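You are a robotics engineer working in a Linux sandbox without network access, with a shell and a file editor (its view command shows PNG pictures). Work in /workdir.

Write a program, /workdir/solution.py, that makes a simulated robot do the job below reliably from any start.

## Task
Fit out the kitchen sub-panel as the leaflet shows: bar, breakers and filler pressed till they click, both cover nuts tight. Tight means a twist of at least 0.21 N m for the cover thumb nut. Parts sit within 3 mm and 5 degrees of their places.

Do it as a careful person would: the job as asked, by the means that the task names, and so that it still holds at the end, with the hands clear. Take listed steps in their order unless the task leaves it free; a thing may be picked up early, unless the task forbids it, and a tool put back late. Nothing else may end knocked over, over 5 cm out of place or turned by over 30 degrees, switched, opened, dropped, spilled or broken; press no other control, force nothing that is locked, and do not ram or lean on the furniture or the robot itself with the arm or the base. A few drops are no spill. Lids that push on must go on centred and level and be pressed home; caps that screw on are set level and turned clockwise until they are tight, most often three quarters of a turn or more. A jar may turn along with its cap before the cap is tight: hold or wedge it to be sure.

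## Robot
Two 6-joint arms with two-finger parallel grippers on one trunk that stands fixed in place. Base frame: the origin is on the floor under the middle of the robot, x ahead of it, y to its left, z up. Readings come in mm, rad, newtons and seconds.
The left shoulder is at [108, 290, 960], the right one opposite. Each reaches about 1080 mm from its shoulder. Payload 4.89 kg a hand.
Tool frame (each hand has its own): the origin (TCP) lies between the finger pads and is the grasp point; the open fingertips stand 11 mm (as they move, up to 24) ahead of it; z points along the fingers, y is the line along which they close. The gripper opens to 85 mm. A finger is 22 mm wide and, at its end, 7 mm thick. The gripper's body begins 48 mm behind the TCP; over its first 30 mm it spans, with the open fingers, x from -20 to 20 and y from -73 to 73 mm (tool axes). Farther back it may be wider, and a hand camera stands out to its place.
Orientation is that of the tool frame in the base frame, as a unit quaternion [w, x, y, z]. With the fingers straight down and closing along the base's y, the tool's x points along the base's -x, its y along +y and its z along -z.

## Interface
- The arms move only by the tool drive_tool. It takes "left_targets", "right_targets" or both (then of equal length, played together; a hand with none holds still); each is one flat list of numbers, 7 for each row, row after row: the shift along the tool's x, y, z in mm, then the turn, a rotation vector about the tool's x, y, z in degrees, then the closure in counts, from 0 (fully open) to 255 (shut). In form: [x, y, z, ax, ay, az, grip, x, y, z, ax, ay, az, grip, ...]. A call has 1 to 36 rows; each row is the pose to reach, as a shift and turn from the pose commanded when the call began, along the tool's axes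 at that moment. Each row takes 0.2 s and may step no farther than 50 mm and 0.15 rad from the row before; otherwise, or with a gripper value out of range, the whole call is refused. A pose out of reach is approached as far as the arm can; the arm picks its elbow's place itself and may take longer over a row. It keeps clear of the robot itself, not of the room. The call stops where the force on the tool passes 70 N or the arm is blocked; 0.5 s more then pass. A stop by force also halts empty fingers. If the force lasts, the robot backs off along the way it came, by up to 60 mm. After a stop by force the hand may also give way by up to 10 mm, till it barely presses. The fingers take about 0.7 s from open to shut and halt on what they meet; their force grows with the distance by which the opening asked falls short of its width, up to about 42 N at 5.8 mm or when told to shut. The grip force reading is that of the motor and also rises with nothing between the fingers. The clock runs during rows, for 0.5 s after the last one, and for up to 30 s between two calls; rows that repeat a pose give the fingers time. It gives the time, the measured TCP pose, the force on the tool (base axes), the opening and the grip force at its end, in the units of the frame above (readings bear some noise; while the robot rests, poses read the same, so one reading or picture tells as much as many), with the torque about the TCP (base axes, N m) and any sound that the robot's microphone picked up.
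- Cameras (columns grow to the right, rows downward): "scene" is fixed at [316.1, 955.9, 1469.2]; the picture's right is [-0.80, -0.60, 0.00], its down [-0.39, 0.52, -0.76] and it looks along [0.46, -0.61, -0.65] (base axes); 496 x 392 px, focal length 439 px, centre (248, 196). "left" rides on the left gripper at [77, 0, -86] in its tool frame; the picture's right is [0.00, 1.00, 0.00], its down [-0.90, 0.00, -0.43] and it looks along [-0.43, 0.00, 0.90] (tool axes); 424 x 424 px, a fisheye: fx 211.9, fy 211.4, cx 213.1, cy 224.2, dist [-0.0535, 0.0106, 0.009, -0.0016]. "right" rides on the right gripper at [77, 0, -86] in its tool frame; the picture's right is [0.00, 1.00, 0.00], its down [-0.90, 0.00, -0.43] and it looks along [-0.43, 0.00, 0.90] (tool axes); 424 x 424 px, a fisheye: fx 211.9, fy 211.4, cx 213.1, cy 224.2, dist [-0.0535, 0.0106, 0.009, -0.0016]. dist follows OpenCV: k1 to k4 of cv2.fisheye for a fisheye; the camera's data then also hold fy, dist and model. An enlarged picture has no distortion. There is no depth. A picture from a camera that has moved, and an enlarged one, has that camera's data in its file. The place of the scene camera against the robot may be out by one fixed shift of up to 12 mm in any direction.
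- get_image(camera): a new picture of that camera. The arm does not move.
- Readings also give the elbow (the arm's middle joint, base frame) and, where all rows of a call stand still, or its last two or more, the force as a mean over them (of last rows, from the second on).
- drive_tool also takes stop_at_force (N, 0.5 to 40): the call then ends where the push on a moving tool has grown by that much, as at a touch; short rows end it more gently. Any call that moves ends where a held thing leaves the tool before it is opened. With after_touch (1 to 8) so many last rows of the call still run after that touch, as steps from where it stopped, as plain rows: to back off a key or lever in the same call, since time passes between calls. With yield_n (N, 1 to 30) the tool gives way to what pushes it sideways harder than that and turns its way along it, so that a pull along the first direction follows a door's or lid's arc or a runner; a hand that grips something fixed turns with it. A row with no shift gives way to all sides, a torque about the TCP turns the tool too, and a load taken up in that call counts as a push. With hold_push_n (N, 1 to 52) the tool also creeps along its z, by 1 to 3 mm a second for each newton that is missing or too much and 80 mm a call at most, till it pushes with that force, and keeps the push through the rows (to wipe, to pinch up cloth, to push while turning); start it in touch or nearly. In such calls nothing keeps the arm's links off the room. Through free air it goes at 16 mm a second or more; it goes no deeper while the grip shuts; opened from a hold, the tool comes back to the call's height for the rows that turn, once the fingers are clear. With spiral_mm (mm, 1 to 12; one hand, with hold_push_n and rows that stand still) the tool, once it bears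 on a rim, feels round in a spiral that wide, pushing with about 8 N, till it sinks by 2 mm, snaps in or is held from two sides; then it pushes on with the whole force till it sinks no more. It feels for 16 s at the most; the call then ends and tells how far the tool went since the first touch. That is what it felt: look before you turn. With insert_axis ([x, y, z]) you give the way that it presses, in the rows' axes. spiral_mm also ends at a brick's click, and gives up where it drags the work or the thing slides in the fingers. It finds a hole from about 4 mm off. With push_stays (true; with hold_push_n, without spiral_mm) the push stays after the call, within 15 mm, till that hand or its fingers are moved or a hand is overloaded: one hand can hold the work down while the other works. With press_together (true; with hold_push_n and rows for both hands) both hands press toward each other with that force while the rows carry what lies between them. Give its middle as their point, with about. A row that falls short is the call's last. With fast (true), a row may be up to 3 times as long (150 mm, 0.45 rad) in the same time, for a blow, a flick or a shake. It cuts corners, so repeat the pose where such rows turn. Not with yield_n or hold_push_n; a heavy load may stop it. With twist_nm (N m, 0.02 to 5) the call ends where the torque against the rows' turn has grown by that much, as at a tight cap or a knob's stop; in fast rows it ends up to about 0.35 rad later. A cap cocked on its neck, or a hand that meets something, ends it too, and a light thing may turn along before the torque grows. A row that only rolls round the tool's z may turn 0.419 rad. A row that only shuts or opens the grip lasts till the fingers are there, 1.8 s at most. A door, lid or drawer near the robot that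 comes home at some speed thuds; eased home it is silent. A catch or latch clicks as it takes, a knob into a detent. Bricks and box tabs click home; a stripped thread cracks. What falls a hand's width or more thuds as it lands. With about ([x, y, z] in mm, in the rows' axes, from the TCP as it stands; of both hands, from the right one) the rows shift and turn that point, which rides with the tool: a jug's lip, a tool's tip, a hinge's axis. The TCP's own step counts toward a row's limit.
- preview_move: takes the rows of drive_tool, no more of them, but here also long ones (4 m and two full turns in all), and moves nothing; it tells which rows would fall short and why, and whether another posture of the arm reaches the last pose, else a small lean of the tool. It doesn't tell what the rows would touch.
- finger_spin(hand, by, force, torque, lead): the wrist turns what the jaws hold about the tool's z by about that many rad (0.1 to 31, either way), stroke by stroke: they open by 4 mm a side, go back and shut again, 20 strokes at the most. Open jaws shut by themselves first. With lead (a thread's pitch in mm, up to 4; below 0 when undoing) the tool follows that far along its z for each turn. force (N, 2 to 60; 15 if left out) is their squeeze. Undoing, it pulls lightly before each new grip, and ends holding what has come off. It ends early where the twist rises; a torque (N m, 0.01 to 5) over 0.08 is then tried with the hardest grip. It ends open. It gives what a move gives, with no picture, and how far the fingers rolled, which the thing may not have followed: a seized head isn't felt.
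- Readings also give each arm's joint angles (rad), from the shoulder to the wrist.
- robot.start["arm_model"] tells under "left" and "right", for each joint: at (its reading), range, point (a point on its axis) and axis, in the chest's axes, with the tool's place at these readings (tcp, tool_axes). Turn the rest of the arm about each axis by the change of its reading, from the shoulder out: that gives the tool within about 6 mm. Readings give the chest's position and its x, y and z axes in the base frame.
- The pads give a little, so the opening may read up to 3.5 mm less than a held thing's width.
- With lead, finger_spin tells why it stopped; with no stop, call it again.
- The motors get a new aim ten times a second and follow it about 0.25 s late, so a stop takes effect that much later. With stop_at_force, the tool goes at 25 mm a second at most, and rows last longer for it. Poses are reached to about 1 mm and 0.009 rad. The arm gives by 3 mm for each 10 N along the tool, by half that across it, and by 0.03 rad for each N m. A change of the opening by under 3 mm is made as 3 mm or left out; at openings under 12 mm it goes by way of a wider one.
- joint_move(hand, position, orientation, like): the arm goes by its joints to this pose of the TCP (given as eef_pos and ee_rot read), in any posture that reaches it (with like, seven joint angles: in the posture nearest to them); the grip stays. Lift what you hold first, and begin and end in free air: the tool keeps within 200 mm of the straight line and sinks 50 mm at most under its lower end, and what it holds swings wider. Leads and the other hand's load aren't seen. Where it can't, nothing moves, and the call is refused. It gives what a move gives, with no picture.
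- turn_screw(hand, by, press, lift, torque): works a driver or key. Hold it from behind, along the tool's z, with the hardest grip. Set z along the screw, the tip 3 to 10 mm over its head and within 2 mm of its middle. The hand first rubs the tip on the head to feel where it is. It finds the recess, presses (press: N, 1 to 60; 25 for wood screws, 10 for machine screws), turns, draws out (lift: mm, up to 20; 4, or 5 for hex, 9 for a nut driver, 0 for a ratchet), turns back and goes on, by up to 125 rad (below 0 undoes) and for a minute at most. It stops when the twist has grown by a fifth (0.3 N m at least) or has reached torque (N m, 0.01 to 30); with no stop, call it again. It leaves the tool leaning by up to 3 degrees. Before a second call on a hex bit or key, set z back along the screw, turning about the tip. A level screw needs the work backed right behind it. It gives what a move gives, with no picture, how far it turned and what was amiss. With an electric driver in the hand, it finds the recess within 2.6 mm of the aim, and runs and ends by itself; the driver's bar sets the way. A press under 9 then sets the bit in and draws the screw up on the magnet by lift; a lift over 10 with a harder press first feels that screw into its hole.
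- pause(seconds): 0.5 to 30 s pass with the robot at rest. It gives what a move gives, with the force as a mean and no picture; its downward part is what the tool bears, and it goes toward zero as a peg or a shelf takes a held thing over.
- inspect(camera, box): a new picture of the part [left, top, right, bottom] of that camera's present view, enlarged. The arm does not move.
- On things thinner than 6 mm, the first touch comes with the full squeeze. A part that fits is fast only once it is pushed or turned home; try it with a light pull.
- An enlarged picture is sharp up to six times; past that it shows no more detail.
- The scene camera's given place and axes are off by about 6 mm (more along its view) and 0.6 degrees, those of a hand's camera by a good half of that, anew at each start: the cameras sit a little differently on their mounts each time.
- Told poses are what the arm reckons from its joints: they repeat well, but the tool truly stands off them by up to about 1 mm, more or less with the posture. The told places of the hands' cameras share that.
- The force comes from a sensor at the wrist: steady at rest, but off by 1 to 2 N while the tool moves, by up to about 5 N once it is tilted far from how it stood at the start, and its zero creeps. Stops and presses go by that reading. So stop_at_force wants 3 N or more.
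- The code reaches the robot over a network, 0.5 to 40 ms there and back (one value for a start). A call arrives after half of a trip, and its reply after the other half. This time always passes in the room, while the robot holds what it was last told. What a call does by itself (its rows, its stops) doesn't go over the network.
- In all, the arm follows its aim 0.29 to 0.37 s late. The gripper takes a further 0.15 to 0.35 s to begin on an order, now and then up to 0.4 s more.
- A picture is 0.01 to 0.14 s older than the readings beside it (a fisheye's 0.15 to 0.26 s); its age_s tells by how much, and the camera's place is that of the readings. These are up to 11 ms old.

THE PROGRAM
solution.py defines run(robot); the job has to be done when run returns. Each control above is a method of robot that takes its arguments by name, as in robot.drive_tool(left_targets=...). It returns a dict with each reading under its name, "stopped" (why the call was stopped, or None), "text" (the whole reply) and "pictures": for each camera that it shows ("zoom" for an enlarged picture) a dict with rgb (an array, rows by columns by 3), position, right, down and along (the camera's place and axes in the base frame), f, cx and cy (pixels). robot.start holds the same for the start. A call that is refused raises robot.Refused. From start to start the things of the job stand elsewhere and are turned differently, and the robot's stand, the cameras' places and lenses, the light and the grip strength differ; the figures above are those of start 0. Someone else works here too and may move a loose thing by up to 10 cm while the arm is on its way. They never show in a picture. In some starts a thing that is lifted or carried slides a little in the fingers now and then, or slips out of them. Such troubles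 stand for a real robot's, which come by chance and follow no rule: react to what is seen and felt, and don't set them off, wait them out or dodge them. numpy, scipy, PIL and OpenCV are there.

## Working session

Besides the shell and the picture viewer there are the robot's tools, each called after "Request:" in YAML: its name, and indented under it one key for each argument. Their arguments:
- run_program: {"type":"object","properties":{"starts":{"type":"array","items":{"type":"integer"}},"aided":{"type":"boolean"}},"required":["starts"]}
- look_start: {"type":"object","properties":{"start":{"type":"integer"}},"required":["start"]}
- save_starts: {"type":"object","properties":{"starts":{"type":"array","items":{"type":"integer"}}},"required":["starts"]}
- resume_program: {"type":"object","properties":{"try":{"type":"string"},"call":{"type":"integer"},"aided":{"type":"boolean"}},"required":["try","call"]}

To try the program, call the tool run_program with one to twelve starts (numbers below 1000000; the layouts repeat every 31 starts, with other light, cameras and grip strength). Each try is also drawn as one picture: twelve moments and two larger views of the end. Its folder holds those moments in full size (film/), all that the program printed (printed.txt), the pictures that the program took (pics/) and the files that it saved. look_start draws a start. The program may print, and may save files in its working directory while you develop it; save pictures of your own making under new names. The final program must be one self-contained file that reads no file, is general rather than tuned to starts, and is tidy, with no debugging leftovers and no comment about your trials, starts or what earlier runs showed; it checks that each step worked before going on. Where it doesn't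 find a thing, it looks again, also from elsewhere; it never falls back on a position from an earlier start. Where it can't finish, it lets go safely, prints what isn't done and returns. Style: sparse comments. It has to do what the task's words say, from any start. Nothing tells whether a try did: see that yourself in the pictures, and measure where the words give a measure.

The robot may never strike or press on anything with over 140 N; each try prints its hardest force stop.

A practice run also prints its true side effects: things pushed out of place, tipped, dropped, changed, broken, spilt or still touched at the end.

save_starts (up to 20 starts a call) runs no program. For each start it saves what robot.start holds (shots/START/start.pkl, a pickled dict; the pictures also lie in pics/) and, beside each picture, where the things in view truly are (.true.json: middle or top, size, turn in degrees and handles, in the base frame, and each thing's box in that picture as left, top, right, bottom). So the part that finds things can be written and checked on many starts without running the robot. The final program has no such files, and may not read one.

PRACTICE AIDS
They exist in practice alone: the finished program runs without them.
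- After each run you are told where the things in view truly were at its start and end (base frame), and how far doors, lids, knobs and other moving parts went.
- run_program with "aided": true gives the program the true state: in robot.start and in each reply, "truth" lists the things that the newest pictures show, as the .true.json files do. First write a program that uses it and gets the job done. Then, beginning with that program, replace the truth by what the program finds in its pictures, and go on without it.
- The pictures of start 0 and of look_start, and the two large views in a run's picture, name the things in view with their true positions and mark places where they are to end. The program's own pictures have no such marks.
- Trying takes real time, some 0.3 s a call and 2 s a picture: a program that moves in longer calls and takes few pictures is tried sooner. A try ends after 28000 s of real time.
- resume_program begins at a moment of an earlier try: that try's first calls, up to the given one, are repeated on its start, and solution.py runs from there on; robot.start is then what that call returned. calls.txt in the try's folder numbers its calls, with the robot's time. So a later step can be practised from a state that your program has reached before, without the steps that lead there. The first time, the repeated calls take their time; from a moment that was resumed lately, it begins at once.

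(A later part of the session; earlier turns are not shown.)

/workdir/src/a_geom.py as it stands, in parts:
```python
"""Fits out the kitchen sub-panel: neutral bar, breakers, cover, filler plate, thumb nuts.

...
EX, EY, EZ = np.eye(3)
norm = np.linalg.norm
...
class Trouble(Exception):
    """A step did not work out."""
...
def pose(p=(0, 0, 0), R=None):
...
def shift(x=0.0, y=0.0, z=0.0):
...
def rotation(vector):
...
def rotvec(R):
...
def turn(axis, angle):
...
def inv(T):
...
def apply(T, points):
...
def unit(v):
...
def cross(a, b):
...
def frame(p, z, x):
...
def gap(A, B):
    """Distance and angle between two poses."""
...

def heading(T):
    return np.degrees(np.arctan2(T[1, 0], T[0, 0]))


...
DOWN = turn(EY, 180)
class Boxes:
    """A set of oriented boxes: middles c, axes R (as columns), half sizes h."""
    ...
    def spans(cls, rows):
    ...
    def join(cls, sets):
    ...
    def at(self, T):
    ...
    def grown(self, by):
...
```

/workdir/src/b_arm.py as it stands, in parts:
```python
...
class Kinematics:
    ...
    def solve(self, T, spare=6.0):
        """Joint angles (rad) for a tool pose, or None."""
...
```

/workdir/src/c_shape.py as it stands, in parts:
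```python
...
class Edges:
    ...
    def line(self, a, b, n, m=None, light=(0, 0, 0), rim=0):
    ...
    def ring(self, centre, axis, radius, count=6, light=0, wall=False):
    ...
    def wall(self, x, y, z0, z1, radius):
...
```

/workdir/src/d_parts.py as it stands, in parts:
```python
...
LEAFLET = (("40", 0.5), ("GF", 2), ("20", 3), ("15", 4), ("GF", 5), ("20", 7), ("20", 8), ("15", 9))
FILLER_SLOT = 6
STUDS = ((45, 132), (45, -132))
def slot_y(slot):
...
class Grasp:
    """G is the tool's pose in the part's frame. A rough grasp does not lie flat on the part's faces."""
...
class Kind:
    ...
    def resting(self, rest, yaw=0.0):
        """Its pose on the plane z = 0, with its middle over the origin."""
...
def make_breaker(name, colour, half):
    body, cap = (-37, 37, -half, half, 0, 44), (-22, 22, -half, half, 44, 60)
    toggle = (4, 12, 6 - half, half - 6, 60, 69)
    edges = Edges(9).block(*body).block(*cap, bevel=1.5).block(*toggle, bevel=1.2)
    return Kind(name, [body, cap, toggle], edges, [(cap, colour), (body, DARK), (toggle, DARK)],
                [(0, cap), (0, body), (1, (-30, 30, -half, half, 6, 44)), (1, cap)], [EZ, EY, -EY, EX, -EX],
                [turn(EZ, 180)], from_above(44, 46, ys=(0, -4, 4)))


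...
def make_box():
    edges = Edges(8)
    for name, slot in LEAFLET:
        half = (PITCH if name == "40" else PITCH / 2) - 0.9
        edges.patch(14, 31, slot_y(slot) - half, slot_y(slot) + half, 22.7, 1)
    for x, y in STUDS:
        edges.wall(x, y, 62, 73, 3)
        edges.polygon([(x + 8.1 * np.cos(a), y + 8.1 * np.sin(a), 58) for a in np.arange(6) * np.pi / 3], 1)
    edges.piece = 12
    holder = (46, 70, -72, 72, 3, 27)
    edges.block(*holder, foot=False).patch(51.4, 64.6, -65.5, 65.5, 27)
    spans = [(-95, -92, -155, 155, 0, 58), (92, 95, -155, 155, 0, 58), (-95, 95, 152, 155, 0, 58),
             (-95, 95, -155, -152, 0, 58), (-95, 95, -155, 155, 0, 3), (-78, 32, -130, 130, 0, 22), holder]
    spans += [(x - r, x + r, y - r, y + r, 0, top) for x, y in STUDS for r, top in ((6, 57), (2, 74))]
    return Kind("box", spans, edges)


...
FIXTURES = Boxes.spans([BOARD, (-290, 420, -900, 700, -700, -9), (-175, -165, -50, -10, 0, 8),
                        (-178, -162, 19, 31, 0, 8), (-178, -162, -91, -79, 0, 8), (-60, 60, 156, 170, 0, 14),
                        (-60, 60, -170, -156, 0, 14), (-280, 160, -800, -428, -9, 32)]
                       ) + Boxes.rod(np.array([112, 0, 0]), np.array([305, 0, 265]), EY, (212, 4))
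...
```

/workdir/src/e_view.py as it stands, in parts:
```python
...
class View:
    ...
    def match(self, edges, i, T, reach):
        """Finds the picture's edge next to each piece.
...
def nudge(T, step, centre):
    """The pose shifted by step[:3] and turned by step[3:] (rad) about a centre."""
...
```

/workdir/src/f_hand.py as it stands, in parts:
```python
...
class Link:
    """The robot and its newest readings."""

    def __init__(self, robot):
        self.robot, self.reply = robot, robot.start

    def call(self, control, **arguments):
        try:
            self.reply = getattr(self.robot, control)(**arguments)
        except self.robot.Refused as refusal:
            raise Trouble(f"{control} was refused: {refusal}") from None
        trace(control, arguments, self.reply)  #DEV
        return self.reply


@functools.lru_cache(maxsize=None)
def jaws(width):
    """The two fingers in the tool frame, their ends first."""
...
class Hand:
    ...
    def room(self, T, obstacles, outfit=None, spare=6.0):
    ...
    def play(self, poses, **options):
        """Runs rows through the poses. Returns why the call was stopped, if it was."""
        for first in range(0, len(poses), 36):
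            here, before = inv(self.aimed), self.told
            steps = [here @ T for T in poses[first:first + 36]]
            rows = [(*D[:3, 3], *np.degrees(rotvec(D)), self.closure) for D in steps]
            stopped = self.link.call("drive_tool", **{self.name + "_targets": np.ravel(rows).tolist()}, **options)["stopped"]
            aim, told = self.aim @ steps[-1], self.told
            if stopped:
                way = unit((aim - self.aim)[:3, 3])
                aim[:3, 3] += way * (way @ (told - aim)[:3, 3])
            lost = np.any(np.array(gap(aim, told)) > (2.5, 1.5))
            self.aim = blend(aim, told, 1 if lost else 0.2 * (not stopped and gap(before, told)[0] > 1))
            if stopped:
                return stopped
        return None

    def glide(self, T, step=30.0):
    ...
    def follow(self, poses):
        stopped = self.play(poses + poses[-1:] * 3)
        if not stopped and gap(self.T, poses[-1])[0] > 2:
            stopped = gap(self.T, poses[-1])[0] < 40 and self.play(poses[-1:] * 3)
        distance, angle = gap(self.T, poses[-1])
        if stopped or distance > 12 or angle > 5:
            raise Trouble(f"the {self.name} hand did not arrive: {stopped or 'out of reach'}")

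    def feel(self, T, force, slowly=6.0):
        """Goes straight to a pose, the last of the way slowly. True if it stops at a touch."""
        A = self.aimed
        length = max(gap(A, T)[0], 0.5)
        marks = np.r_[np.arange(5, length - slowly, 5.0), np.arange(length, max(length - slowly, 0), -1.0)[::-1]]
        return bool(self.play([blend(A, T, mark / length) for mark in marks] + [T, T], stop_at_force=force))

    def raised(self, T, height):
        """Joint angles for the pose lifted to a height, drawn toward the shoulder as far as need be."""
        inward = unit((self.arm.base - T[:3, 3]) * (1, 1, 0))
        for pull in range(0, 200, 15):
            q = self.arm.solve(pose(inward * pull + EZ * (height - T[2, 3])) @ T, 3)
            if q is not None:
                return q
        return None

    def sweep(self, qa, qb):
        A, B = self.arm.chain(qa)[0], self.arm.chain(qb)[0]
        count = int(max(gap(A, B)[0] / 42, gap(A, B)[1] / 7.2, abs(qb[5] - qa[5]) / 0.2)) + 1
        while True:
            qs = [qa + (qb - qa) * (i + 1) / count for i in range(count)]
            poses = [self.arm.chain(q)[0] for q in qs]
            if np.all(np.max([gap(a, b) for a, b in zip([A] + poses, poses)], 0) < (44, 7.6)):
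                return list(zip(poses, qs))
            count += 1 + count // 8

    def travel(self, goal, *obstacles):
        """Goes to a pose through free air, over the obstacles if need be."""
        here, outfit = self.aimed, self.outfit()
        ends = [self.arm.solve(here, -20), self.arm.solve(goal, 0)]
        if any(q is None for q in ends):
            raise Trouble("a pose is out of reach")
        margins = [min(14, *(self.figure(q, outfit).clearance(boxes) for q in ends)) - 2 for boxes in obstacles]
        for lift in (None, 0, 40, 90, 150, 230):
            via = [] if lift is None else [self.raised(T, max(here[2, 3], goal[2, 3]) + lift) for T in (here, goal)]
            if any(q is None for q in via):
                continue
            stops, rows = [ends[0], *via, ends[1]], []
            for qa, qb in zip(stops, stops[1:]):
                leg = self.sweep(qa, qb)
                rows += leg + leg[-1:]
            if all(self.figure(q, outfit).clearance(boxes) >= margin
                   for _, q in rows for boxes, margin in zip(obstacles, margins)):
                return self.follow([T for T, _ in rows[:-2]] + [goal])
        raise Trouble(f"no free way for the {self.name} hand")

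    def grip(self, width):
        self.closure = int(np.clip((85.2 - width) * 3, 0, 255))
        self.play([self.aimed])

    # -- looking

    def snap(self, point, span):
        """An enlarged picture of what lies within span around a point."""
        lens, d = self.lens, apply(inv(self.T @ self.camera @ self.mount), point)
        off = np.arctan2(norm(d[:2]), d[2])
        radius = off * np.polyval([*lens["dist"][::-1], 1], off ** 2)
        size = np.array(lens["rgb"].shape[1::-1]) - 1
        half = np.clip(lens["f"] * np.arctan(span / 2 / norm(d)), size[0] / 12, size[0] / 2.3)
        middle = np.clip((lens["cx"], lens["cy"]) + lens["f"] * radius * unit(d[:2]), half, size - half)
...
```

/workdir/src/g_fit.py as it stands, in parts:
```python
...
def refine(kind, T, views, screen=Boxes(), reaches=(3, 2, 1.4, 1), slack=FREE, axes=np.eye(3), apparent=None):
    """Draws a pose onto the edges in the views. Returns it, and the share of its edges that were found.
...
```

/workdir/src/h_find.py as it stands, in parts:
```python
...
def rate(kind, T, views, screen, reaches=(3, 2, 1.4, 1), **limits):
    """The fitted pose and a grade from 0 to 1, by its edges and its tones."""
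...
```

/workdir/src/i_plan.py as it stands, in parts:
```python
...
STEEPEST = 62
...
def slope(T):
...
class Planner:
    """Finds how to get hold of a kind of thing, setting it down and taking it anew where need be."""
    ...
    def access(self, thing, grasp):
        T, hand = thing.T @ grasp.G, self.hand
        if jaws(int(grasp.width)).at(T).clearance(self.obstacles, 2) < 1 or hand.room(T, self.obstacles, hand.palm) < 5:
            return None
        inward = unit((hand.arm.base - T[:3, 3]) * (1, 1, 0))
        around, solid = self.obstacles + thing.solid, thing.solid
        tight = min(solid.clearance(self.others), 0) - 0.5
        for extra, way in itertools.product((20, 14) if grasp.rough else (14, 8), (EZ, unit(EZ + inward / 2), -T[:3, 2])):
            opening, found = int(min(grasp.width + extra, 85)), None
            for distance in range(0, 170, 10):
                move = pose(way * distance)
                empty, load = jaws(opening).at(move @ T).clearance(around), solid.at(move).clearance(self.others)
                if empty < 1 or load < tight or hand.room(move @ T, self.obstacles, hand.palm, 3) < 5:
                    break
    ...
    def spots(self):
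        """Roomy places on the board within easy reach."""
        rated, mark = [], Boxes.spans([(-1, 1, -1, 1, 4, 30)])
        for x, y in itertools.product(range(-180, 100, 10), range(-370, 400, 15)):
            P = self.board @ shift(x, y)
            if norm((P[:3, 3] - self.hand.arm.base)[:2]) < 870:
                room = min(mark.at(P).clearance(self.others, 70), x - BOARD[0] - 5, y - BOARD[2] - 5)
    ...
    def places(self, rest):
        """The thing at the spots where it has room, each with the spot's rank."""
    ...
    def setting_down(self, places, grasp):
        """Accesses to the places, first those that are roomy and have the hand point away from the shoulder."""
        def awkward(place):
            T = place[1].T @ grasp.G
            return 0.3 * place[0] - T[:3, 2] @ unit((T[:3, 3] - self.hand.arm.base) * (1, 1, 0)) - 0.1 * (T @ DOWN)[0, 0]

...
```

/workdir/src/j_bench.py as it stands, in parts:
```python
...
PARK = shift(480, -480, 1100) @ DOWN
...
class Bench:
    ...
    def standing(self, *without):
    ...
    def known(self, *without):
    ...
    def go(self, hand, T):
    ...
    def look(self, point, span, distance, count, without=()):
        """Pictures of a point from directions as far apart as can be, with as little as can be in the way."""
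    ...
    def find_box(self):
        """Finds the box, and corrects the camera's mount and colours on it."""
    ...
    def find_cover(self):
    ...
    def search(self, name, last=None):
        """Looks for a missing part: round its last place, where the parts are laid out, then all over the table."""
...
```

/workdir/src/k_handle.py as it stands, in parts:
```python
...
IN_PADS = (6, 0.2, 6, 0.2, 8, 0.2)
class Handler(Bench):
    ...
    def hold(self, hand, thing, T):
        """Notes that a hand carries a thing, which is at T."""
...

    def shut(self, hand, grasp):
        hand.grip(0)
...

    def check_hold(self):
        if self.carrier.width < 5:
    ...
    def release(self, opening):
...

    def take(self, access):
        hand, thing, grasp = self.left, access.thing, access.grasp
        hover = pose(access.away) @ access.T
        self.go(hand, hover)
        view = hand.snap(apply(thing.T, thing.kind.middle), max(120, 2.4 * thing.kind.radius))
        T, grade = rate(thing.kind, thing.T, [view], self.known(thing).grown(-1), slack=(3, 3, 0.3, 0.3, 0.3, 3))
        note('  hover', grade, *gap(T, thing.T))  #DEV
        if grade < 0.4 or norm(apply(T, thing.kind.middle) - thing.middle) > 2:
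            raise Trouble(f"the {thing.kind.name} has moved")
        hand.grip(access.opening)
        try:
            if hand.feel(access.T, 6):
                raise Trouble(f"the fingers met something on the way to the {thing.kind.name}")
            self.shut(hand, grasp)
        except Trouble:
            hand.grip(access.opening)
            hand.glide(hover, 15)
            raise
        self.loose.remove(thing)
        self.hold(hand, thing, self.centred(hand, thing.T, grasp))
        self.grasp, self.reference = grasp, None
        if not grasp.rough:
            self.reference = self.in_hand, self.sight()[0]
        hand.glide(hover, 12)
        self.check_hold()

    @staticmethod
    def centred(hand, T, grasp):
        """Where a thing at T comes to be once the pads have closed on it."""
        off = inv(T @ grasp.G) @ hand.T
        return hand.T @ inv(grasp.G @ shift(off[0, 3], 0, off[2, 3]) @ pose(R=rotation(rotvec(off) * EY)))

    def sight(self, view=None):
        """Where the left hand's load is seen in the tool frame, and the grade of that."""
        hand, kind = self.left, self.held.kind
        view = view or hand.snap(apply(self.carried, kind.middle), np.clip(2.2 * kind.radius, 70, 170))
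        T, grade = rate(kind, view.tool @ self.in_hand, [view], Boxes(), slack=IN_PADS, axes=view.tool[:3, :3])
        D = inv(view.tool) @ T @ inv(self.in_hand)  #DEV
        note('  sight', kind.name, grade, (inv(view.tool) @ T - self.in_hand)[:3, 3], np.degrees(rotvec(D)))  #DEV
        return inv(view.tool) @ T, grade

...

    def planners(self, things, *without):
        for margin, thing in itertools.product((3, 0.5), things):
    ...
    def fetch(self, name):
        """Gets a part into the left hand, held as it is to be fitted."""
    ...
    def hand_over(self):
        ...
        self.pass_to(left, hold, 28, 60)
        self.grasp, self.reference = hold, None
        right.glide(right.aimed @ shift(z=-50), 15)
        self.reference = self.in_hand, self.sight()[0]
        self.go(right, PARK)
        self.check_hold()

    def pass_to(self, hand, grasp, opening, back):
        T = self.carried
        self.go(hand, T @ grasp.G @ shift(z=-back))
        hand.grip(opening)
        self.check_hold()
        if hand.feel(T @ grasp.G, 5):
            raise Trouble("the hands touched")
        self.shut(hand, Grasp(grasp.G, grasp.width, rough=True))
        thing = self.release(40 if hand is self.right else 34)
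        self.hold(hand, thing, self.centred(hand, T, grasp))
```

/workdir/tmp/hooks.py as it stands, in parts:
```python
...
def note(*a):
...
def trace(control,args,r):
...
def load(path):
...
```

```bash
cd /workdir; python3 - <<'E'
def sub(p,a,b,n=1):
    s=open(p).read(); assert s.count(a)>=1,(p,a); open(p,'w').write(s.replace(a,b) if n==0 else s.replace(a,b,n))
sub('src/f_hand.py','''    """The robot and its newest readings."""

    def __init__(self, robot):
        self.robot, self.reply = robot, robot.start
''','''    """The robot, its newest readings and the number of clicks heard so far."""

    def __init__(self, robot):
        self.robot, self.reply, self.clicks = robot, robot.start, 0
''')
sub('src/f_hand.py','''        trace(control, arguments, self.reply)  #DEV
''','''        trace(control, arguments, self.reply)  #DEV
        heard = " ".join(line for line in self.reply["text"].splitlines() if line.startswith("heard"))
        self.clicks += "snap" in heard or "click" in heard
''')
sub('src/f_hand.py','''    def raised(self, T, height):
        """Joint angles for the pose lifted to a height, drawn toward the shoulder as far as need be."""
        inward = unit((self.arm.base - T[:3, 3]) * (1, 1, 0))
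        for pull in range(0, 200, 15):
            q = self.arm.solve(pose(inward * pull + EZ * (height - T[2, 3])) @ T, 3)
            if q is not None:
                return q
        return None
''','''    def inward(self, T):
        return unit((self.arm.base - T[:3, 3]) * (1, 1, 0))

    def raised(self, T, height):
        """The pose lifted to a height, drawn toward the shoulder as far as need be."""
        options = [pose(self.inward(T) * pull + EZ * (height - T[2, 3])) @ T for pull in range(0, 200, 15)]
        return next((P for P in options if self.arm.solve(P, 3) is not None), options[0])
''')
sub('src/f_hand.py','''[self.raised(T, max(here[2, 3], goal[2, 3]) + lift) for T in (here, goal)]''','''[self.arm.solve(self.raised(T, top + lift), 0) for T in (here, goal)]''')
sub('src/f_hand.py','''        for lift in (None, 0, 40, 90, 150, 230):''','''        top = max(here[2, 3], goal[2, 3])
        for lift in (None, 0, 40, 90, 150, 230):''')
sub('src/f_hand.py','''    # -- looking
''','''    def spin(self, **options):
        reply = self.link.call("finger_spin", hand=self.name, **options)
        self.aim, self.closure = self.told, int((85.2 - self.width) * 3)
        return reply["text"]

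    # -- looking
''')
sub('src/i_plan.py','''        inward = unit((hand.arm.base - T[:3, 3]) * (1, 1, 0))
''','')
sub('src/i_plan.py','''unit(EZ + inward / 2)''','''unit(EZ + hand.inward(T) / 2)''')
sub('src/i_plan.py','''0.3 * place[0] - T[:3, 2] @ unit((T[:3, 3] - self.hand.arm.base) * (1, 1, 0)) - 0.1''','''0.3 * place[0] + T[:3, 2] @ self.hand.inward(T) - 0.1''')
sub('src/d_parts.py','ys=(0, -4, 4)','ys=(0, -4)')
sub('src/d_parts.py','''        edges.wall(x, y, 62, 73, 3)
''','''        edges.wall(x, y, 62, 73, 3).ring(np.array([x, y, 74]), EZ, 3, 8, wall=True)
''')

s=open('src/k_handle.py').read()
a=s.index('    def take(self, access):'); b=s.index('    def planners(')
s=s[:a]+'''    def take(self, access):
        hand, thing, grasp = self.left, access.thing, access.grasp
        hover = pose(access.away) @ access.T
        self.go(hand, hover)
        view = hand.snap(thing.middle, np.clip(2.4 * thing.kind.radius, 120, 240))
        T, grade = rate(thing.kind, thing.T, [view], self.known(thing).grown(-1), slack=(3, 3, 0.3, 0.3, 0.3, 3))
        note('  hover', grade, *gap(T, thing.T))  #DEV
        if grade < 0.4 or norm(apply(T, thing.kind.middle) - thing.middle) > 2:
            raise Trouble(f"the {thing.kind.name} has moved")
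        self.close_in(hand, hover, access.T, grasp, access.opening)
        self.loose.remove(thing)
        self.hold(hand, thing, self.centred(hand, thing.T, grasp))
        self.grasp = grasp
        self.memorise()
        hand.glide(hover, 12)

    def close_in(self, hand, hover, T, grasp, opening):
        """Goes from the hover to a pose and grips. Backs out if that fails."""
        hand.grip(opening)
        touched = hand.feel(T, 6)
        if not touched:
            hand.grip(0)
        note('shut', hand.width, grasp.width)  #DEV
        if touched or not -4 - 9 * grasp.rough < hand.width - grasp.width < 2 + 4 * grasp.rough:
            hand.grip(opening)
            hand.glide(hover, 15)
            raise Trouble("the fingers met something on their way" if touched else "the fingers did not close on the part")

    @staticmethod
    def centred(hand, T, grasp):
        """Where a thing at T comes to be once the pads have closed on it."""
        off = inv(T @ grasp.G) @ hand.T
        return hand.T @ inv(grasp.G @ shift(off[0, 3], 0, off[2, 3]) @ pose(R=rotation(rotvec(off) * EY)))

    def sight(self):
        """Where the left hand's load is seen in the tool frame, and the grade of that."""
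        kind = self.held.kind
        view = self.left.snap(apply(self.carried, kind.middle), np.clip(2.2 * kind.radius, 70, 170))

        def fit(slide):
            return rate(kind, view.tool @ slide @ self.in_hand, [view], Boxes(), slack=IN_PADS, axes=view.tool[:3, :3])

        T, grade = fit(np.eye(4))
        if grade < 0.8:
            slides = itertools.product((0, -4, 4), (0, 4, 8, -4), (0, -7, 7, -15, 15, -25, 25))
            other = max((fit(shift(x, 0, z) @ turn(EY, angle)) for x, z, angle in slides), key=lambda pair: pair[1])
            T, grade = other if other[1] > grade + 0.05 else (T, grade)
        D = inv(view.tool) @ T @ inv(self.in_hand)  #DEV
        note('  sight', kind.name, grade, (inv(view.tool) @ T - self.in_hand)[:3, 3], np.degrees(rotvec(D)))  #DEV
        return inv(view.tool) @ T, grade

    def memorise(self):
        """Notes how far off the camera sees a freshly taken thing, so that a slide can be told from that."""
        self.skew = np.eye(4)
        if not self.grasp.rough:
            seen, grade = self.sight()
            if grade > 0.5 and within(seen, self.in_hand, 1.5, 2):
                self.skew = seen @ inv(self.in_hand)

    def watch(self):
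        """Makes sure of the left hand's load, and allows for a slide."""
        self.check_hold()
        if not self.grasp.rough:
            seen, grade = self.sight()
            now = inv(self.skew) @ seen
            if grade > 0.5 and not within(now, self.in_hand, 0.5, 0.7):
                note('SLIDE', *gap(now, self.in_hand))  #DEV
                self.hold(self.left, self.held, self.left.T @ now)

    def leave(self, access):
        hand = self.carrier
        self.go(hand, pose(access.away) @ access.T)
        if hand is self.left:
            self.watch()
        T = access.thing.T @ inv(self.in_hand)
        if hand.room(T, FIXTURES[:2].at(self.board), jaws(int(hand.width)) + hand.palm, 0) < 0:
            T = access.T
        hover = pose(access.away) @ T
        if not within(hover, hand.aimed, 2, 2):
            hand.glide(hover)
        if not hand.feel(shift(z=1) @ T, 4):
            hand.feel(shift(z=-4) @ T, 3)
        self.check_hold()
        thing = self.release(access.opening)
        thing.T = access.thing.T
        self.loose.append(thing)
        hand.glide(hover, 12)

    def put_down(self):
        """Sets the held thing on the board, upright if that can be."""
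        kind = self.held.kind
        grasp = Grasp(inv(self.in_hand), self.carrier.width)
        planner = Planner(self.carrier, kind, self.board, self.standing(), 1)
        for rest in kind.rests:
            if slope(kind.resting(rest) @ grasp.G) < STEEPEST:
                for access in planner.setting_down(planner.places(rest), grasp):
                    return self.leave(access)
        raise Trouble(f"there is no place for the {kind.name}")

'''+s[b:]
a=s.index('    def shut(self'); b=s.index('    def check_hold')
s=s[:a]+s[b:]
s=s.replace('''        self.grasp, self.reference = hold, None
        right.glide(right.aimed @ shift(z=-50), 15)
        self.reference = self.in_hand, self.sight()[0]
        self.go(right, PARK)
        self.check_hold()
''','''        self.grasp = hold
        right.glide(right.aimed @ shift(z=-50), 15)
        self.memorise()
        self.go(right, PARK)
''')
a=s.index('    def pass_to(')
s=s[:a]+'''    def pass_to(self, hand, grasp, opening, back):
        T = self.carried
        hover = T @ grasp.G @ shift(z=-back)
        self.go(hand, hover)
        self.check_hold()
        self.close_in(hand, hover, T @ grasp.G, grasp, opening)
        thing = self.release(40 if hand is self.right else 34)
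        self.hold(hand, thing, self.centred(hand, T, grasp))


'''
open('src/k_handle.py','w').write(s)
sub('src/a_geom.py','''def heading(T):''','''def within(A, B, distance, angle):
    return bool(np.all(np.less(gap(A, B), (distance, angle))))


def heading(T):''')
sub('src/f_hand.py','''            lost = np.any(np.array(gap(aim, told)) > (2.5, 1.5))
''','''            lost = not within(aim, told, 2.5, 1.5)
''')
sub('src/f_hand.py','''            if np.all(np.max([gap(a, b) for a, b in zip([A] + poses, poses)], 0) < (44, 7.6)):''','''            if all(within(a, b, 44, 7.6) for a, b in zip([A] + poses, poses)):''')
sub('src/f_hand.py','''        distance, angle = gap(self.T, poses[-1])
        if stopped or distance > 12 or angle > 5:''','''        if stopped or not within(self.T, poses[-1], 12, 5):''')
sub('src/i_plan.py','''        rated, mark = [], Boxes.spans([(-1, 1, -1, 1, 4, 30)])
''','''        rated, mark = [], Boxes.spans([(-1, 1, -1, 1, 4, 30)])
        if self.kind.name == "cover":
            return [self.board @ shift(x, y) for y in (293, 280, -280) for x in (-46, -20, -60)]
''')
E
cat > src/l_job.py <<'E'
from k_handle import *  #DEV
# ---------------------------------------------------------------- the job

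TIGHT = 0.3


class Step:
    """A part and its seat in the box's frame.

    From clear above the seat it comes down by feel; a touch higher than sunk above it is one on a rim.
    It may sit at any of the yaws.
    """

    def __init__(self, title, name, seat, clear, sunk, yaws=(0,)):
        self.title, self.name, self.seat, self.clear, self.sunk, self.yaws = title, name, seat, clear, sunk, yaws


STEPS = [Step("neutral bar", "bar", shift(58, 0, 23), 11, 2.9, (0, 180)),
         *(Step(f"{name} breaker in slot {int(slot) + 1}", name, shift(-32.7, slot_y(slot), 12.5), 66, 4) for name, slot in LEAFLET),
         Step("cover", "cover", shift(z=58), 28, 2.5),
         Step("filler plate", "filler", shift(-32.7, slot_y(FILLER_SLOT), 52), 33, 4, (0, 180)),
         *(Step(f"{side} thumb nut", "nut", shift(x, y, 61.5), 19, 10, range(0, 360, 30))
           for side, (x, y) in zip(("left", "right"), STUDS))]


class Fitter(Handler):
    def begin(self):
        self.go(self.right, PARK)
        self.find_box()
        self.find_cover()
        self.search("bar")

    def locate_box(self, views):
        """Corrects the place of the box and of all that is in it. False if too little of it was found."""
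        screen = Boxes.join(thing.solid for thing in self.fitted) + self.left.load.at(self.left.T)
        T, share = refine(self.box.kind, self.box.T, views, screen.grown(1), slack=(2, 2, 0.01, 0.01, 0.01, 0.3))
        note('  box', (T - self.box.T)[:3, 3], heading(T) - heading(self.box.T), share)  #DEV
        if share > 0.55:
            move = T @ inv(self.box.T)
            for thing in [self.box, *self.fitted]:
                thing.T = move @ thing.T
        return share > 0.55

    def target(self, step):
        """The held part's pose in its seat; it leans a little where that lies at the end of the arm's reach."""
        hand, seat = self.left, self.box.T @ step.seat
        if step.name == "filler":
            cover = next(thing for thing in self.fitted if thing.kind.name == "cover")
            seat = seat @ shift(x=(inv(seat) @ cover.T @ step.seat)[0, 3])
        for lean in np.radians(np.arange(0, 4.1, 0.5)):
            leaning = nudge(seat, np.r_[0, 0, 0, cross(EZ, hand.inward(seat)) * lean], seat[:3, 3])
            options = [leaning @ turn(EZ, yaw) for yaw in step.yaws]
            for T in sorted(options, key=lambda T: -(T @ inv(self.in_hand) @ DOWN)[0, 0] - 0.1 * (T @ inv(self.in_hand))[1, 0]):
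                if hand.arm.solve(shift(z=step.clear) @ T @ inv(self.in_hand), 6) is not None:
                    return T
        raise Trouble("the seat is out of reach")

    def bring(self, step):
        """Carries the part over its seat and takes a look at both."""
        hand = self.left
        goal = self.target(step) @ inv(self.in_hand)
        self.go(hand, hand.raised(goal, goal[2, 3] + 100 - step.seat[2, 3]))
        self.watch()
        if step.name not in ("cover", "filler"):
            point = (self.box.T @ step.seat)[:3, 3] if step.name == "nut" else apply(self.box.T, (30, step.seat[1, 3], 25))
            self.locate_box([hand.snap(point, 90 if step.name == "nut" else 220)])

    def landings(self, step):
        """Lets the part down, each time where its seat most likely is. Yields whenever it has gone in."""
        hand, kind = self.left, self.held.kind
        across = np.arange(-2.4, 2.5, 0.3)
        offsets = np.array(list(itertools.product(across, across, np.arange(-0.9, 1, 0.3))))
        spread = (0.7, 0.7, kind.radius * np.radians(0.2))
        belief = np.exp(-0.5 * ((offsets / spread) ** 2).sum(1))
        for attempt in range(16):
            seat, (x, y, swing) = self.target(step), offsets[belief.argmax()]
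            goal = seat @ shift(x, y) @ turn(EZ, np.degrees(swing / kind.radius)) @ inv(self.in_hand)
            outfit = jaws(int(hand.width)) + hand.palm
            if slope(goal) > 15 or hand.room(goal, self.known(), outfit, 0) < -0.5:
                raise Trouble(f"the {kind.name} is askew in the hand")
            above = shift(z=step.clear) @ goal
            if attempt:
                hand.follow([pose(2 * (hand.inward(above) + cross(EZ, hand.inward(above)))) @ above @ turn(EZ, 1.5)])
            hand.glide(above, 15)
            hand.feel(shift(z=-3) @ goal, 5, step.clear + 3, 1 + (step.clear > 40))
            self.check_hold()
            landed = inv(seat) @ self.carried
            note('landed', landed[:3, 3], np.degrees(rotvec(landed)), 'for', offsets[belief.argmax()])  #DEV
            if landed[2, 3] < step.sunk:
                yield
            missed = (*landed[:2, 3], np.radians(heading(landed)) * kind.radius)
            belief *= 1 - 0.85 * np.exp(-0.5 * ((offsets - missed) ** 2).sum(1) / 0.5 ** 2)
            hand.glide(above, 8)
            self.watch()
        raise Trouble(f"the {kind.name} did not go into its seat")

    def press(self, clicks):
        """Pushes the held part down, harder and harder, till a click has been heard."""
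        hand = self.left
        for force in (25, 40):
            if self.link.clicks == clicks:
                hand.feel(shift(z=-30) @ hand.aimed, force, 30)
        if self.link.clicks == clicks:
            hand.play([hand.aimed] * 15, hold_push_n=52)
        return self.link.clicks > clicks

    def tighten(self):
        """Runs the held nut down its stud. True once it has taken the whole twist."""
        for _ in range(6):
            if "rose to the torque" in self.left.spin(by=25, force=25, torque=TIGHT, lead=1.0):
                return True
        return False

    def settled(self, step, thing):
        """Looks whether a part that was let go is in its seat."""
        seat = self.box.T @ step.seat
        span = np.clip(2.4 * thing.kind.radius, 110, 440)
        views = self.look(thing.middle, span, max(200, 0.8 * span), 2 + (span > 200), [thing])
        T, grade = rate(thing.kind, thing.T, views, self.known(thing).grown(-1))
        note('seated', thing.kind.name, grade, (inv(seat) @ T)[:3, 3], np.degrees(rotvec(inv(seat) @ T)))  #DEV
        thing.T = T
        return grade > 0.35 and norm((T - seat)[:3, 3]) < 2.8 and thing.tilt < 4

    def install(self, step):
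        hand = self.left
        if step.name == "cover":
            self.locate_box([view for stud in STUDS for view in self.look(apply(self.box.T, (*stud, 50)), 170, 210, 2)])
        self.fetch(step.name)
        self.bring(step)
        clicks = self.link.clicks
        for _ in self.landings(step):
            if step.name in ("cover", "nut") or self.press(clicks):
                break
        done = step.name != "nut" or self.tighten()
        thing = self.release(self.grasp.width + 12)
        self.loose.append(thing)
        self.last = thing.middle
        hand.glide(shift(z=14) @ hand.aimed, 8)
        self.rise(hand)
        hand.grip(85)
        if not (self.settled(step, thing) and done):
            raise Trouble(f"the {step.title} is not home")
        self.loose.remove(thing)
        self.fitted.append(thing)

    def rise(self, hand):
        height = (self.board[2, 3] if self.box else 800) + 170
        if hand.T[2, 3] < height:
            hand.glide(hand.raised(hand.aimed, height), 15)

    def recover(self):
        """Empties the hands and brings them into free air."""
        if self.held and self.carrier.width < 5:
            self.last = self.release(30).middle
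        for hand in (self.left, self.right):
            self.rise(hand)
        if self.held:
            self.put_down()
        if not within(self.right.T, PARK, 20, 10):
            self.go(self.right, PARK)

    def insist(self, action, *arguments):
        for attempt in range(8):
            try:
                if attempt:
                    self.recover()
                return action(*arguments)
            except Trouble as trouble:
                note('TROUBLE', str(trouble))  #DEV
                print(f"{self.link.reply['time']:.0f} s: {trouble}")
        raise Trouble("giving up")


def run(robot):
    fitter, steps = Fitter(robot), list(STEPS)
    try:
        fitter.insist(fitter.begin)
        while steps:
            note('STEP', steps[0].title)  #DEV
            fitter.insist(fitter.install, steps[0])
            steps.pop(0)
    except Trouble:
        print("Not done:", ", ".join(step.title for step in steps))
    fitter.recover()
    print("Done" if not steps else "")
E
python3 - <<'E'
def sub(p,a,b,n=1):
    s=open(p).read(); assert s.count(a)>=1,(p,a); open(p,'w').write(s.replace(a,b,n))
sub('/workdir/src/f_hand.py','def feel(self, T, force, slowly=6.0):','def feel(self, T, force, slowly=6.0, step=1.0):')
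sub('/workdir/src/f_hand.py','np.arange(length, max(length - slowly, 0), -1.0)[::-1]','np.arange(length, max(length - slowly, 0), -step)[::-1]')
E
cat > tmp/build.py <<'E'
"""build.py [dev]: concatenates src into solution.py"""
import sys,glob,re
dev='dev' in sys.argv
out=[]
for f in sorted(glob.glob('/workdir/src/*.py')):
    for l in open(f):
        if '#DEV' in l and (not dev or re.match(r'from [a-z]_\w+ import \*',l)): continue
        out.append(l)
open('/workdir/solution.py','w').write(''.join(out).rstrip()+'\n')
print(len(out),'lines')
E
python3 tmp/build.py dev; python3 -c "import solution"; python3 -m pyflakes solution.py 2>/dev/null | head
(for i in $(seq 1 200); do (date; free -m | sed -n 2p; ps aux --sort=-rss | head -4 | cut -c1-150) >> tmp/mem.log; sleep 20; done) >/dev/null 2>&1 &
```

```text
1845 lines
```

Request:
run_program:
  starts: [0,2,27,22]

```text
start 0: the program crashed; ended at 1036 s after 447 calls; force stops 0; side effects: sp filler is still touched; picture: runs/020_start0/film.png
truly, at the start (base frame, mm): sub-panel box middle [857.0, 359.0, 791.0], turned -90.0 degrees; sub-panel cover middle [812.0, 653.0, 780.0], turned 0.0 degrees; forty amp breaker middle [804.0, 5.0, 788.0], turned -90.0 degrees; ground fault breaker middle [713.0, 171.0, 766.0], turned 26.0 degrees; twenty amp breaker middle [661.0, 272.0, 788.0], turned 0.0 degrees; fifteen amp breaker middle [805.0, 80.0, 788.0], turned -90.0 degrees; ground fault breaker middle [805.0, 160.0, 788.0], turned -90.0 degrees; twenty amp breaker middle [629.0, 178.0, 766.0], turned 180.0 degrees; twenty amp breaker middle [699.0, -17.0, 788.0], turned -90.0 degrees; fifteen amp breaker middle [713.0, 44.0, 766.0], turned 46.0 degrees; neutral bar middle [684.0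, 448.0, 760.0], turned -5.0 degrees; cover thumb nut middle [1009.0, 110.0, 762.0], turned 177.0 degrees; filler plate middle [693.0, 521.0, 769.0], turned -90.0 degrees; cover thumb nut middle [909.0, 4.0, 762.0], turned -90.0 degrees; folded orange t-shirt middle [804.0, -231.0, 774.0], turned -89.0 degrees; folded orange t-shirt middle [813.0, -229.0, 754.0], turned -91.0 degrees
truly, at the end (base frame, mm): sub-panel box middle [857.0, 359.0, 791.0], turned -90.0 degrees; sub-panel cover middle [858.0, 360.0, 826.0], turned -90.0 degrees; forty amp breaker middle [825.0, 461.0, 801.0], turned -90.0 degrees; ground fault breaker middle [824.0, 347.0, 801.0], turned -91.0 degrees; twenty amp breaker middle [824.0, 296.0, 801.0], turned -90.0 degrees; fifteen amp breaker middle [824.0, 372.0, 801.0], turned -91.0 degrees; ground fault breaker middle [825.0, 423.0, 801.0], turned -91.0 degrees; twenty amp breaker middle [824.0, 271.0, 801.0], turned -91.0 degrees; twenty amp breaker middle [825.0, 398.0, 801.0], turned -91.0 degrees; fifteen amp breaker middle [823.0, 245.0, 801.0], turned -90.0 degrees; neutral bar middle [915.0, 359.0, 786.0], turned -90.0 degrees; cover thumb nut middle [1009.0, 110.0, 762.0], turned 177.0 degrees; filler plate middle [825.0, 322.0, 901.0], turned 90.0 degrees; cover thumb nut middle [909.0, 4.0, 762.0], turned -90.0 degrees; panel layout board middle [900.0, 359.0, 755.0], turned -90.0 degrees; sub-panel leaflet middle [1063.0, 358.0, 887.0], turned -90.0 degrees
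987 s: the filler is askew in the hand
1034 s: the filler is askew in the hand
1036 s: there is no place for the filler
1036 s: there is no place for the filler
1036 s: there is no place for the filler
1036 s: there is no place for the filler
1036 s: there is no place for the filler
1036 s: there is no place for the filler
Not done: filler plate, left thumb nut, right thumb nut
Traceback (most recent call last):
  File "solution.py", line 1844, in run
    fitter.recover()
    ~~~~~~~~~~~~~~^^
  File "solution.py", line 1818, in recover
    self.put_down()
    ~~~~~~~~~~~~~^^
  File "solution.py", line 1527, in put_down
    raise Trouble(f"there is no place for the {kind.name}")
<run_path>.Trouble: there is no place for the filler

start 2: the program ran to its end; ended at 3334 s after 1386 calls; force stops 0; side effects: none; picture: runs/020_start2/film.png
truly, at the start (base frame, mm): sub-panel box middle [846.0, 346.0, 791.0], turned -90.0 degrees; sub-panel cover middle [799.0, 639.0, 780.0], turned 0.0 degrees; forty amp breaker middle [795.0, -9.0, 788.0], turned -90.0 degrees; ground fault breaker middle [691.0, 141.0, 788.0], turned -90.0 degrees; twenty amp breaker middle [691.0, 26.0, 788.0], turned -90.0 degrees; fifteen amp breaker middle [796.0, 66.0, 788.0], turned -90.0 degrees; ground fault breaker middle [796.0, 146.0, 788.0], turned -90.0 degrees; twenty amp breaker middle [691.0, 83.0, 788.0], turned -90.0 degrees; twenty amp breaker middle [661.0, 193.0, 766.0], turned 67.0 degrees; fifteen amp breaker middle [901.0, 131.0, 788.0], turned -90.0 degrees; neutral bar middle [652.0, 315.0, 765.0], turned -123.0 degrees; cover thumb nut middle [994.0, 39.0, 762.0], turned 180.0 degrees; filler plate middle [670.0, 453.0, 766.0], turned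 -173.0 degrees; cover thumb nut middle [900.0, -9.0, 762.0], turned -90.0 degrees
truly, at the end (base frame, mm): sub-panel box middle [846.0, 345.0, 791.0], turned -90.0 degrees; sub-panel cover middle [846.0, 345.0, 826.0], turned -90.0 degrees; forty amp breaker middle [813.0, 447.0, 801.0], turned -90.0 degrees; ground fault breaker middle [813.0, 409.0, 801.0], turned -90.0 degrees; twenty amp breaker middle [813.0, 282.0, 801.0], turned -90.0 degrees; fifteen amp breaker middle [813.0, 358.0, 801.0], turned -90.0 degrees; ground fault breaker middle [813.0, 332.0, 801.0], turned -90.0 degrees; twenty amp breaker middle [813.0, 383.0, 801.0], turned -90.0 degrees; twenty amp breaker middle [813.0, 256.0, 801.0], turned -90.0 degrees; fifteen amp breaker middle [813.0, 231.0, 801.0], turned -90.0 degrees; neutral bar middle [904.0, 345.0, 786.0], turned 90.0 degrees; cover thumb nut middle [745.0, 20.0, 762.0], turned 5.0 degrees; filler plate middle [723.0, 358.0, 770.0], turned -69.0 degrees; cover thumb nut middle [746.0, 590.0, 762.0], turned 86.0 degrees; folded orange t-shirt middle [804.0, -231.0, 774.0], turned -89.0 degrees; folded orange t-shirt middle [813.0, -229.0, 754.0], turned -91.0 degrees
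929 s: the left hand did not arrive: stopped in row 8 (left hand): the held thing left the tool; the commanded pose is now the measured one
1274 s: the fingers did not close on the part
1615 s: the filler could not be set upright
1959 s: the filler could not be set upright
2297 s: the filler could not be set upright
2640 s: the filler could not be set upright
2991 s: the filler could not be set upright
3332 s: the filler could not be set upright
Not done: filler plate, left thumb nut, right thumb nut

start 27: the program crashed; ended at 210 s after 86 calls; force stops 0; side effects: sp neutral is still touched; picture: runs/020_start27/film.png
truly, at the start (base frame, mm): sub-panel box middle [907.0, 352.0, 791.0], turned -90.0 degrees; sub-panel cover middle [860.0, 645.0, 780.0], turned 0.0 degrees; forty amp breaker middle [858.0, -3.0, 788.0], turned -90.0 degrees; ground fault breaker middle [713.0, 195.0, 766.0], turned 42.0 degrees; twenty amp breaker middle [737.0, 33.0, 766.0], turned 109.0 degrees; fifteen amp breaker middle [858.0, 72.0, 788.0], turned -90.0 degrees; ground fault breaker middle [857.0, 152.0, 788.0], turned -90.0 degrees; twenty amp breaker middle [753.0, 89.0, 788.0], turned -90.0 degrees; twenty amp breaker middle [701.0, -29.0, 766.0], turned -179.0 degrees; fifteen amp breaker middle [962.0, 137.0, 788.0], turned -90.0 degrees; neutral bar middle [735.0, 354.0, 768.0], turned 139.0 degrees; cover thumb nut middle [963.0, 62.0, 762.0], turned -90.0 degrees; filler plate middle [702.0, 504.0, 766.0], turned -106.0 degrees; cover thumb nut middle [963.0, -3.0, 762.0], turned -90.0 degrees
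truly, at the end (base frame, mm): sub-panel box middle [907.0, 352.0, 791.0], turned -90.0 degrees; sub-panel cover middle [860.0, 645.0, 780.0], turned 0.0 degrees; forty amp breaker middle [858.0, -3.0, 788.0], turned -90.0 degrees; ground fault breaker middle [713.0, 195.0, 766.0], turned 42.0 degrees; twenty amp breaker middle [737.0, 33.0, 766.0], turned 105.0 degrees; fifteen amp breaker middle [858.0, 72.0, 788.0], turned -90.0 degrees; ground fault breaker middle [857.0, 152.0, 788.0], turned -90.0 degrees; twenty amp breaker middle [753.0, 89.0, 788.0], turned -90.0 degrees; twenty amp breaker middle [701.0, -29.0, 766.0], turned 171.0 degrees; fifteen amp breaker middle [962.0, 137.0, 788.0], turned -90.0 degrees; neutral bar middle [786.0, 131.0, 893.0], turned 58.0 degrees; cover thumb nut middle [963.0, 62.0, 762.0], turned -90.0 degrees; filler plate middle [702.0, 504.0, 766.0], turned -104.0 degrees; cover thumb nut middle [963.0, -3.0, 762.0], turned -90.0 degrees; folded orange t-shirt middle [854.0, -231.0, 774.0], turned -89.0 degrees; panel layout board middle [950.0, 352.0, 755.0], turned -90.0 degrees
210 s: a pose is out of reach
210 s: there is no place for the bar
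210 s: there is no place for the bar
210 s: there is no place for the bar
210 s: there is no place for the bar
210 s: there is no place for the bar
210 s: there is no place for the bar
210 s: there is no place for the bar
Not done: neutral bar, 40 breaker in slot 1, GF breaker in slot 3, 20 breaker in slot 4, 15 breaker in slot 5, GF breaker in slot 6, 20 breaker in slot 8, 20 breaker in slot 9, 15 breaker in slot 10, cover, filler plate, left thumb nut, right thumb nut
Traceback (most recent call last):
  File "solution.py", line 1844, in run
    fitter.recover()
    ~~~~~~~~~~~~~~^^
  File "solution.py", line 1818, in recover
    self.put_down()
    ~~~~~~~~~~~~~^^
  File "solution.py", line 1527, in put_down
    raise Trouble(f"there is no place for the {kind.name}")
<run_path>.Trouble: there is no place for the bar

start 22: the program ran to its end; ended at 1507 s after 513 calls; force stops 0; side effects: none; picture: runs/020_start22/film.png
truly, at the start (base frame, mm): sub-panel box middle [846.0, 346.0, 791.0], turned -90.0 degrees; sub-panel cover middle [799.0, 639.0, 780.0], turned 0.0 degrees; forty amp breaker middle [795.0, -9.0, 788.0], turned -90.0 degrees; ground fault breaker middle [648.0, 231.0, 766.0], turned -117.0 degrees; twenty amp breaker middle [691.0, 26.0, 788.0], turned -90.0 degrees; fifteen amp breaker middle [796.0, 66.0, 788.0], turned -90.0 degrees; ground fault breaker middle [998.0, 5.0, 766.0], turned 2.0 degrees; twenty amp breaker middle [691.0, 83.0, 788.0], turned -90.0 degrees; twenty amp breaker middle [690.0, -32.0, 788.0], turned -90.0 degrees; fifteen amp breaker middle [901.0, 131.0, 788.0], turned -90.0 degrees; neutral bar middle [647.0, 374.0, 760.0], turned 71.0 degrees; cover thumb nut middle [677.0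, 128.0, 762.0], turned 106.0 degrees; filler plate middle [653.0, 469.0, 766.0], turned 153.0 degrees; cover thumb nut middle [606.0, 21.0, 758.0], turned -59.0 degrees; panel layout board middle [888.0, 346.0, 755.0], turned -90.0 degrees; folded orange t-shirt middle [804.0, -231.0, 774.0], turned -89.0 degrees
truly, at the end (base frame, mm): sub-panel box middle [846.0, 345.0, 791.0], turned -90.0 degrees; sub-panel cover middle [846.0, 346.0, 826.0], turned -90.0 degrees; forty amp breaker middle [813.0, 447.0, 801.0], turned -90.0 degrees; ground fault breaker middle [813.0, 409.0, 801.0], turned -90.0 degrees; twenty amp breaker middle [813.0, 384.0, 801.0], turned -90.0 degrees; fifteen amp breaker middle [813.0, 358.0, 801.0], turned -90.0 degrees; ground fault breaker middle [813.0, 333.0, 801.0], turned -90.0 degrees; twenty amp breaker middle [813.0, 282.0, 801.0], turned -90.0 degrees; twenty amp breaker middle [813.0, 257.0, 801.0], turned -90.0 degrees; fifteen amp breaker middle [813.0, 231.0, 801.0], turned -90.0 degrees; neutral bar middle [904.0, 345.0, 786.0], turned -90.0 degrees; cover thumb nut middle [891.0, 477.0, 823.0], turned 84.0 degrees; filler plate middle [813.0, 308.0, 821.0], turned 90.0 degrees; cover thumb nut middle [891.0, 213.0, 823.0], turned -32.0 degrees; sub-panel leaflet middle [1052.0, 345.0, 887.0], turned -90.0 degrees; panel layout board middle [888.0, 346.0, 755.0], turned -90.0 degrees
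Done
```

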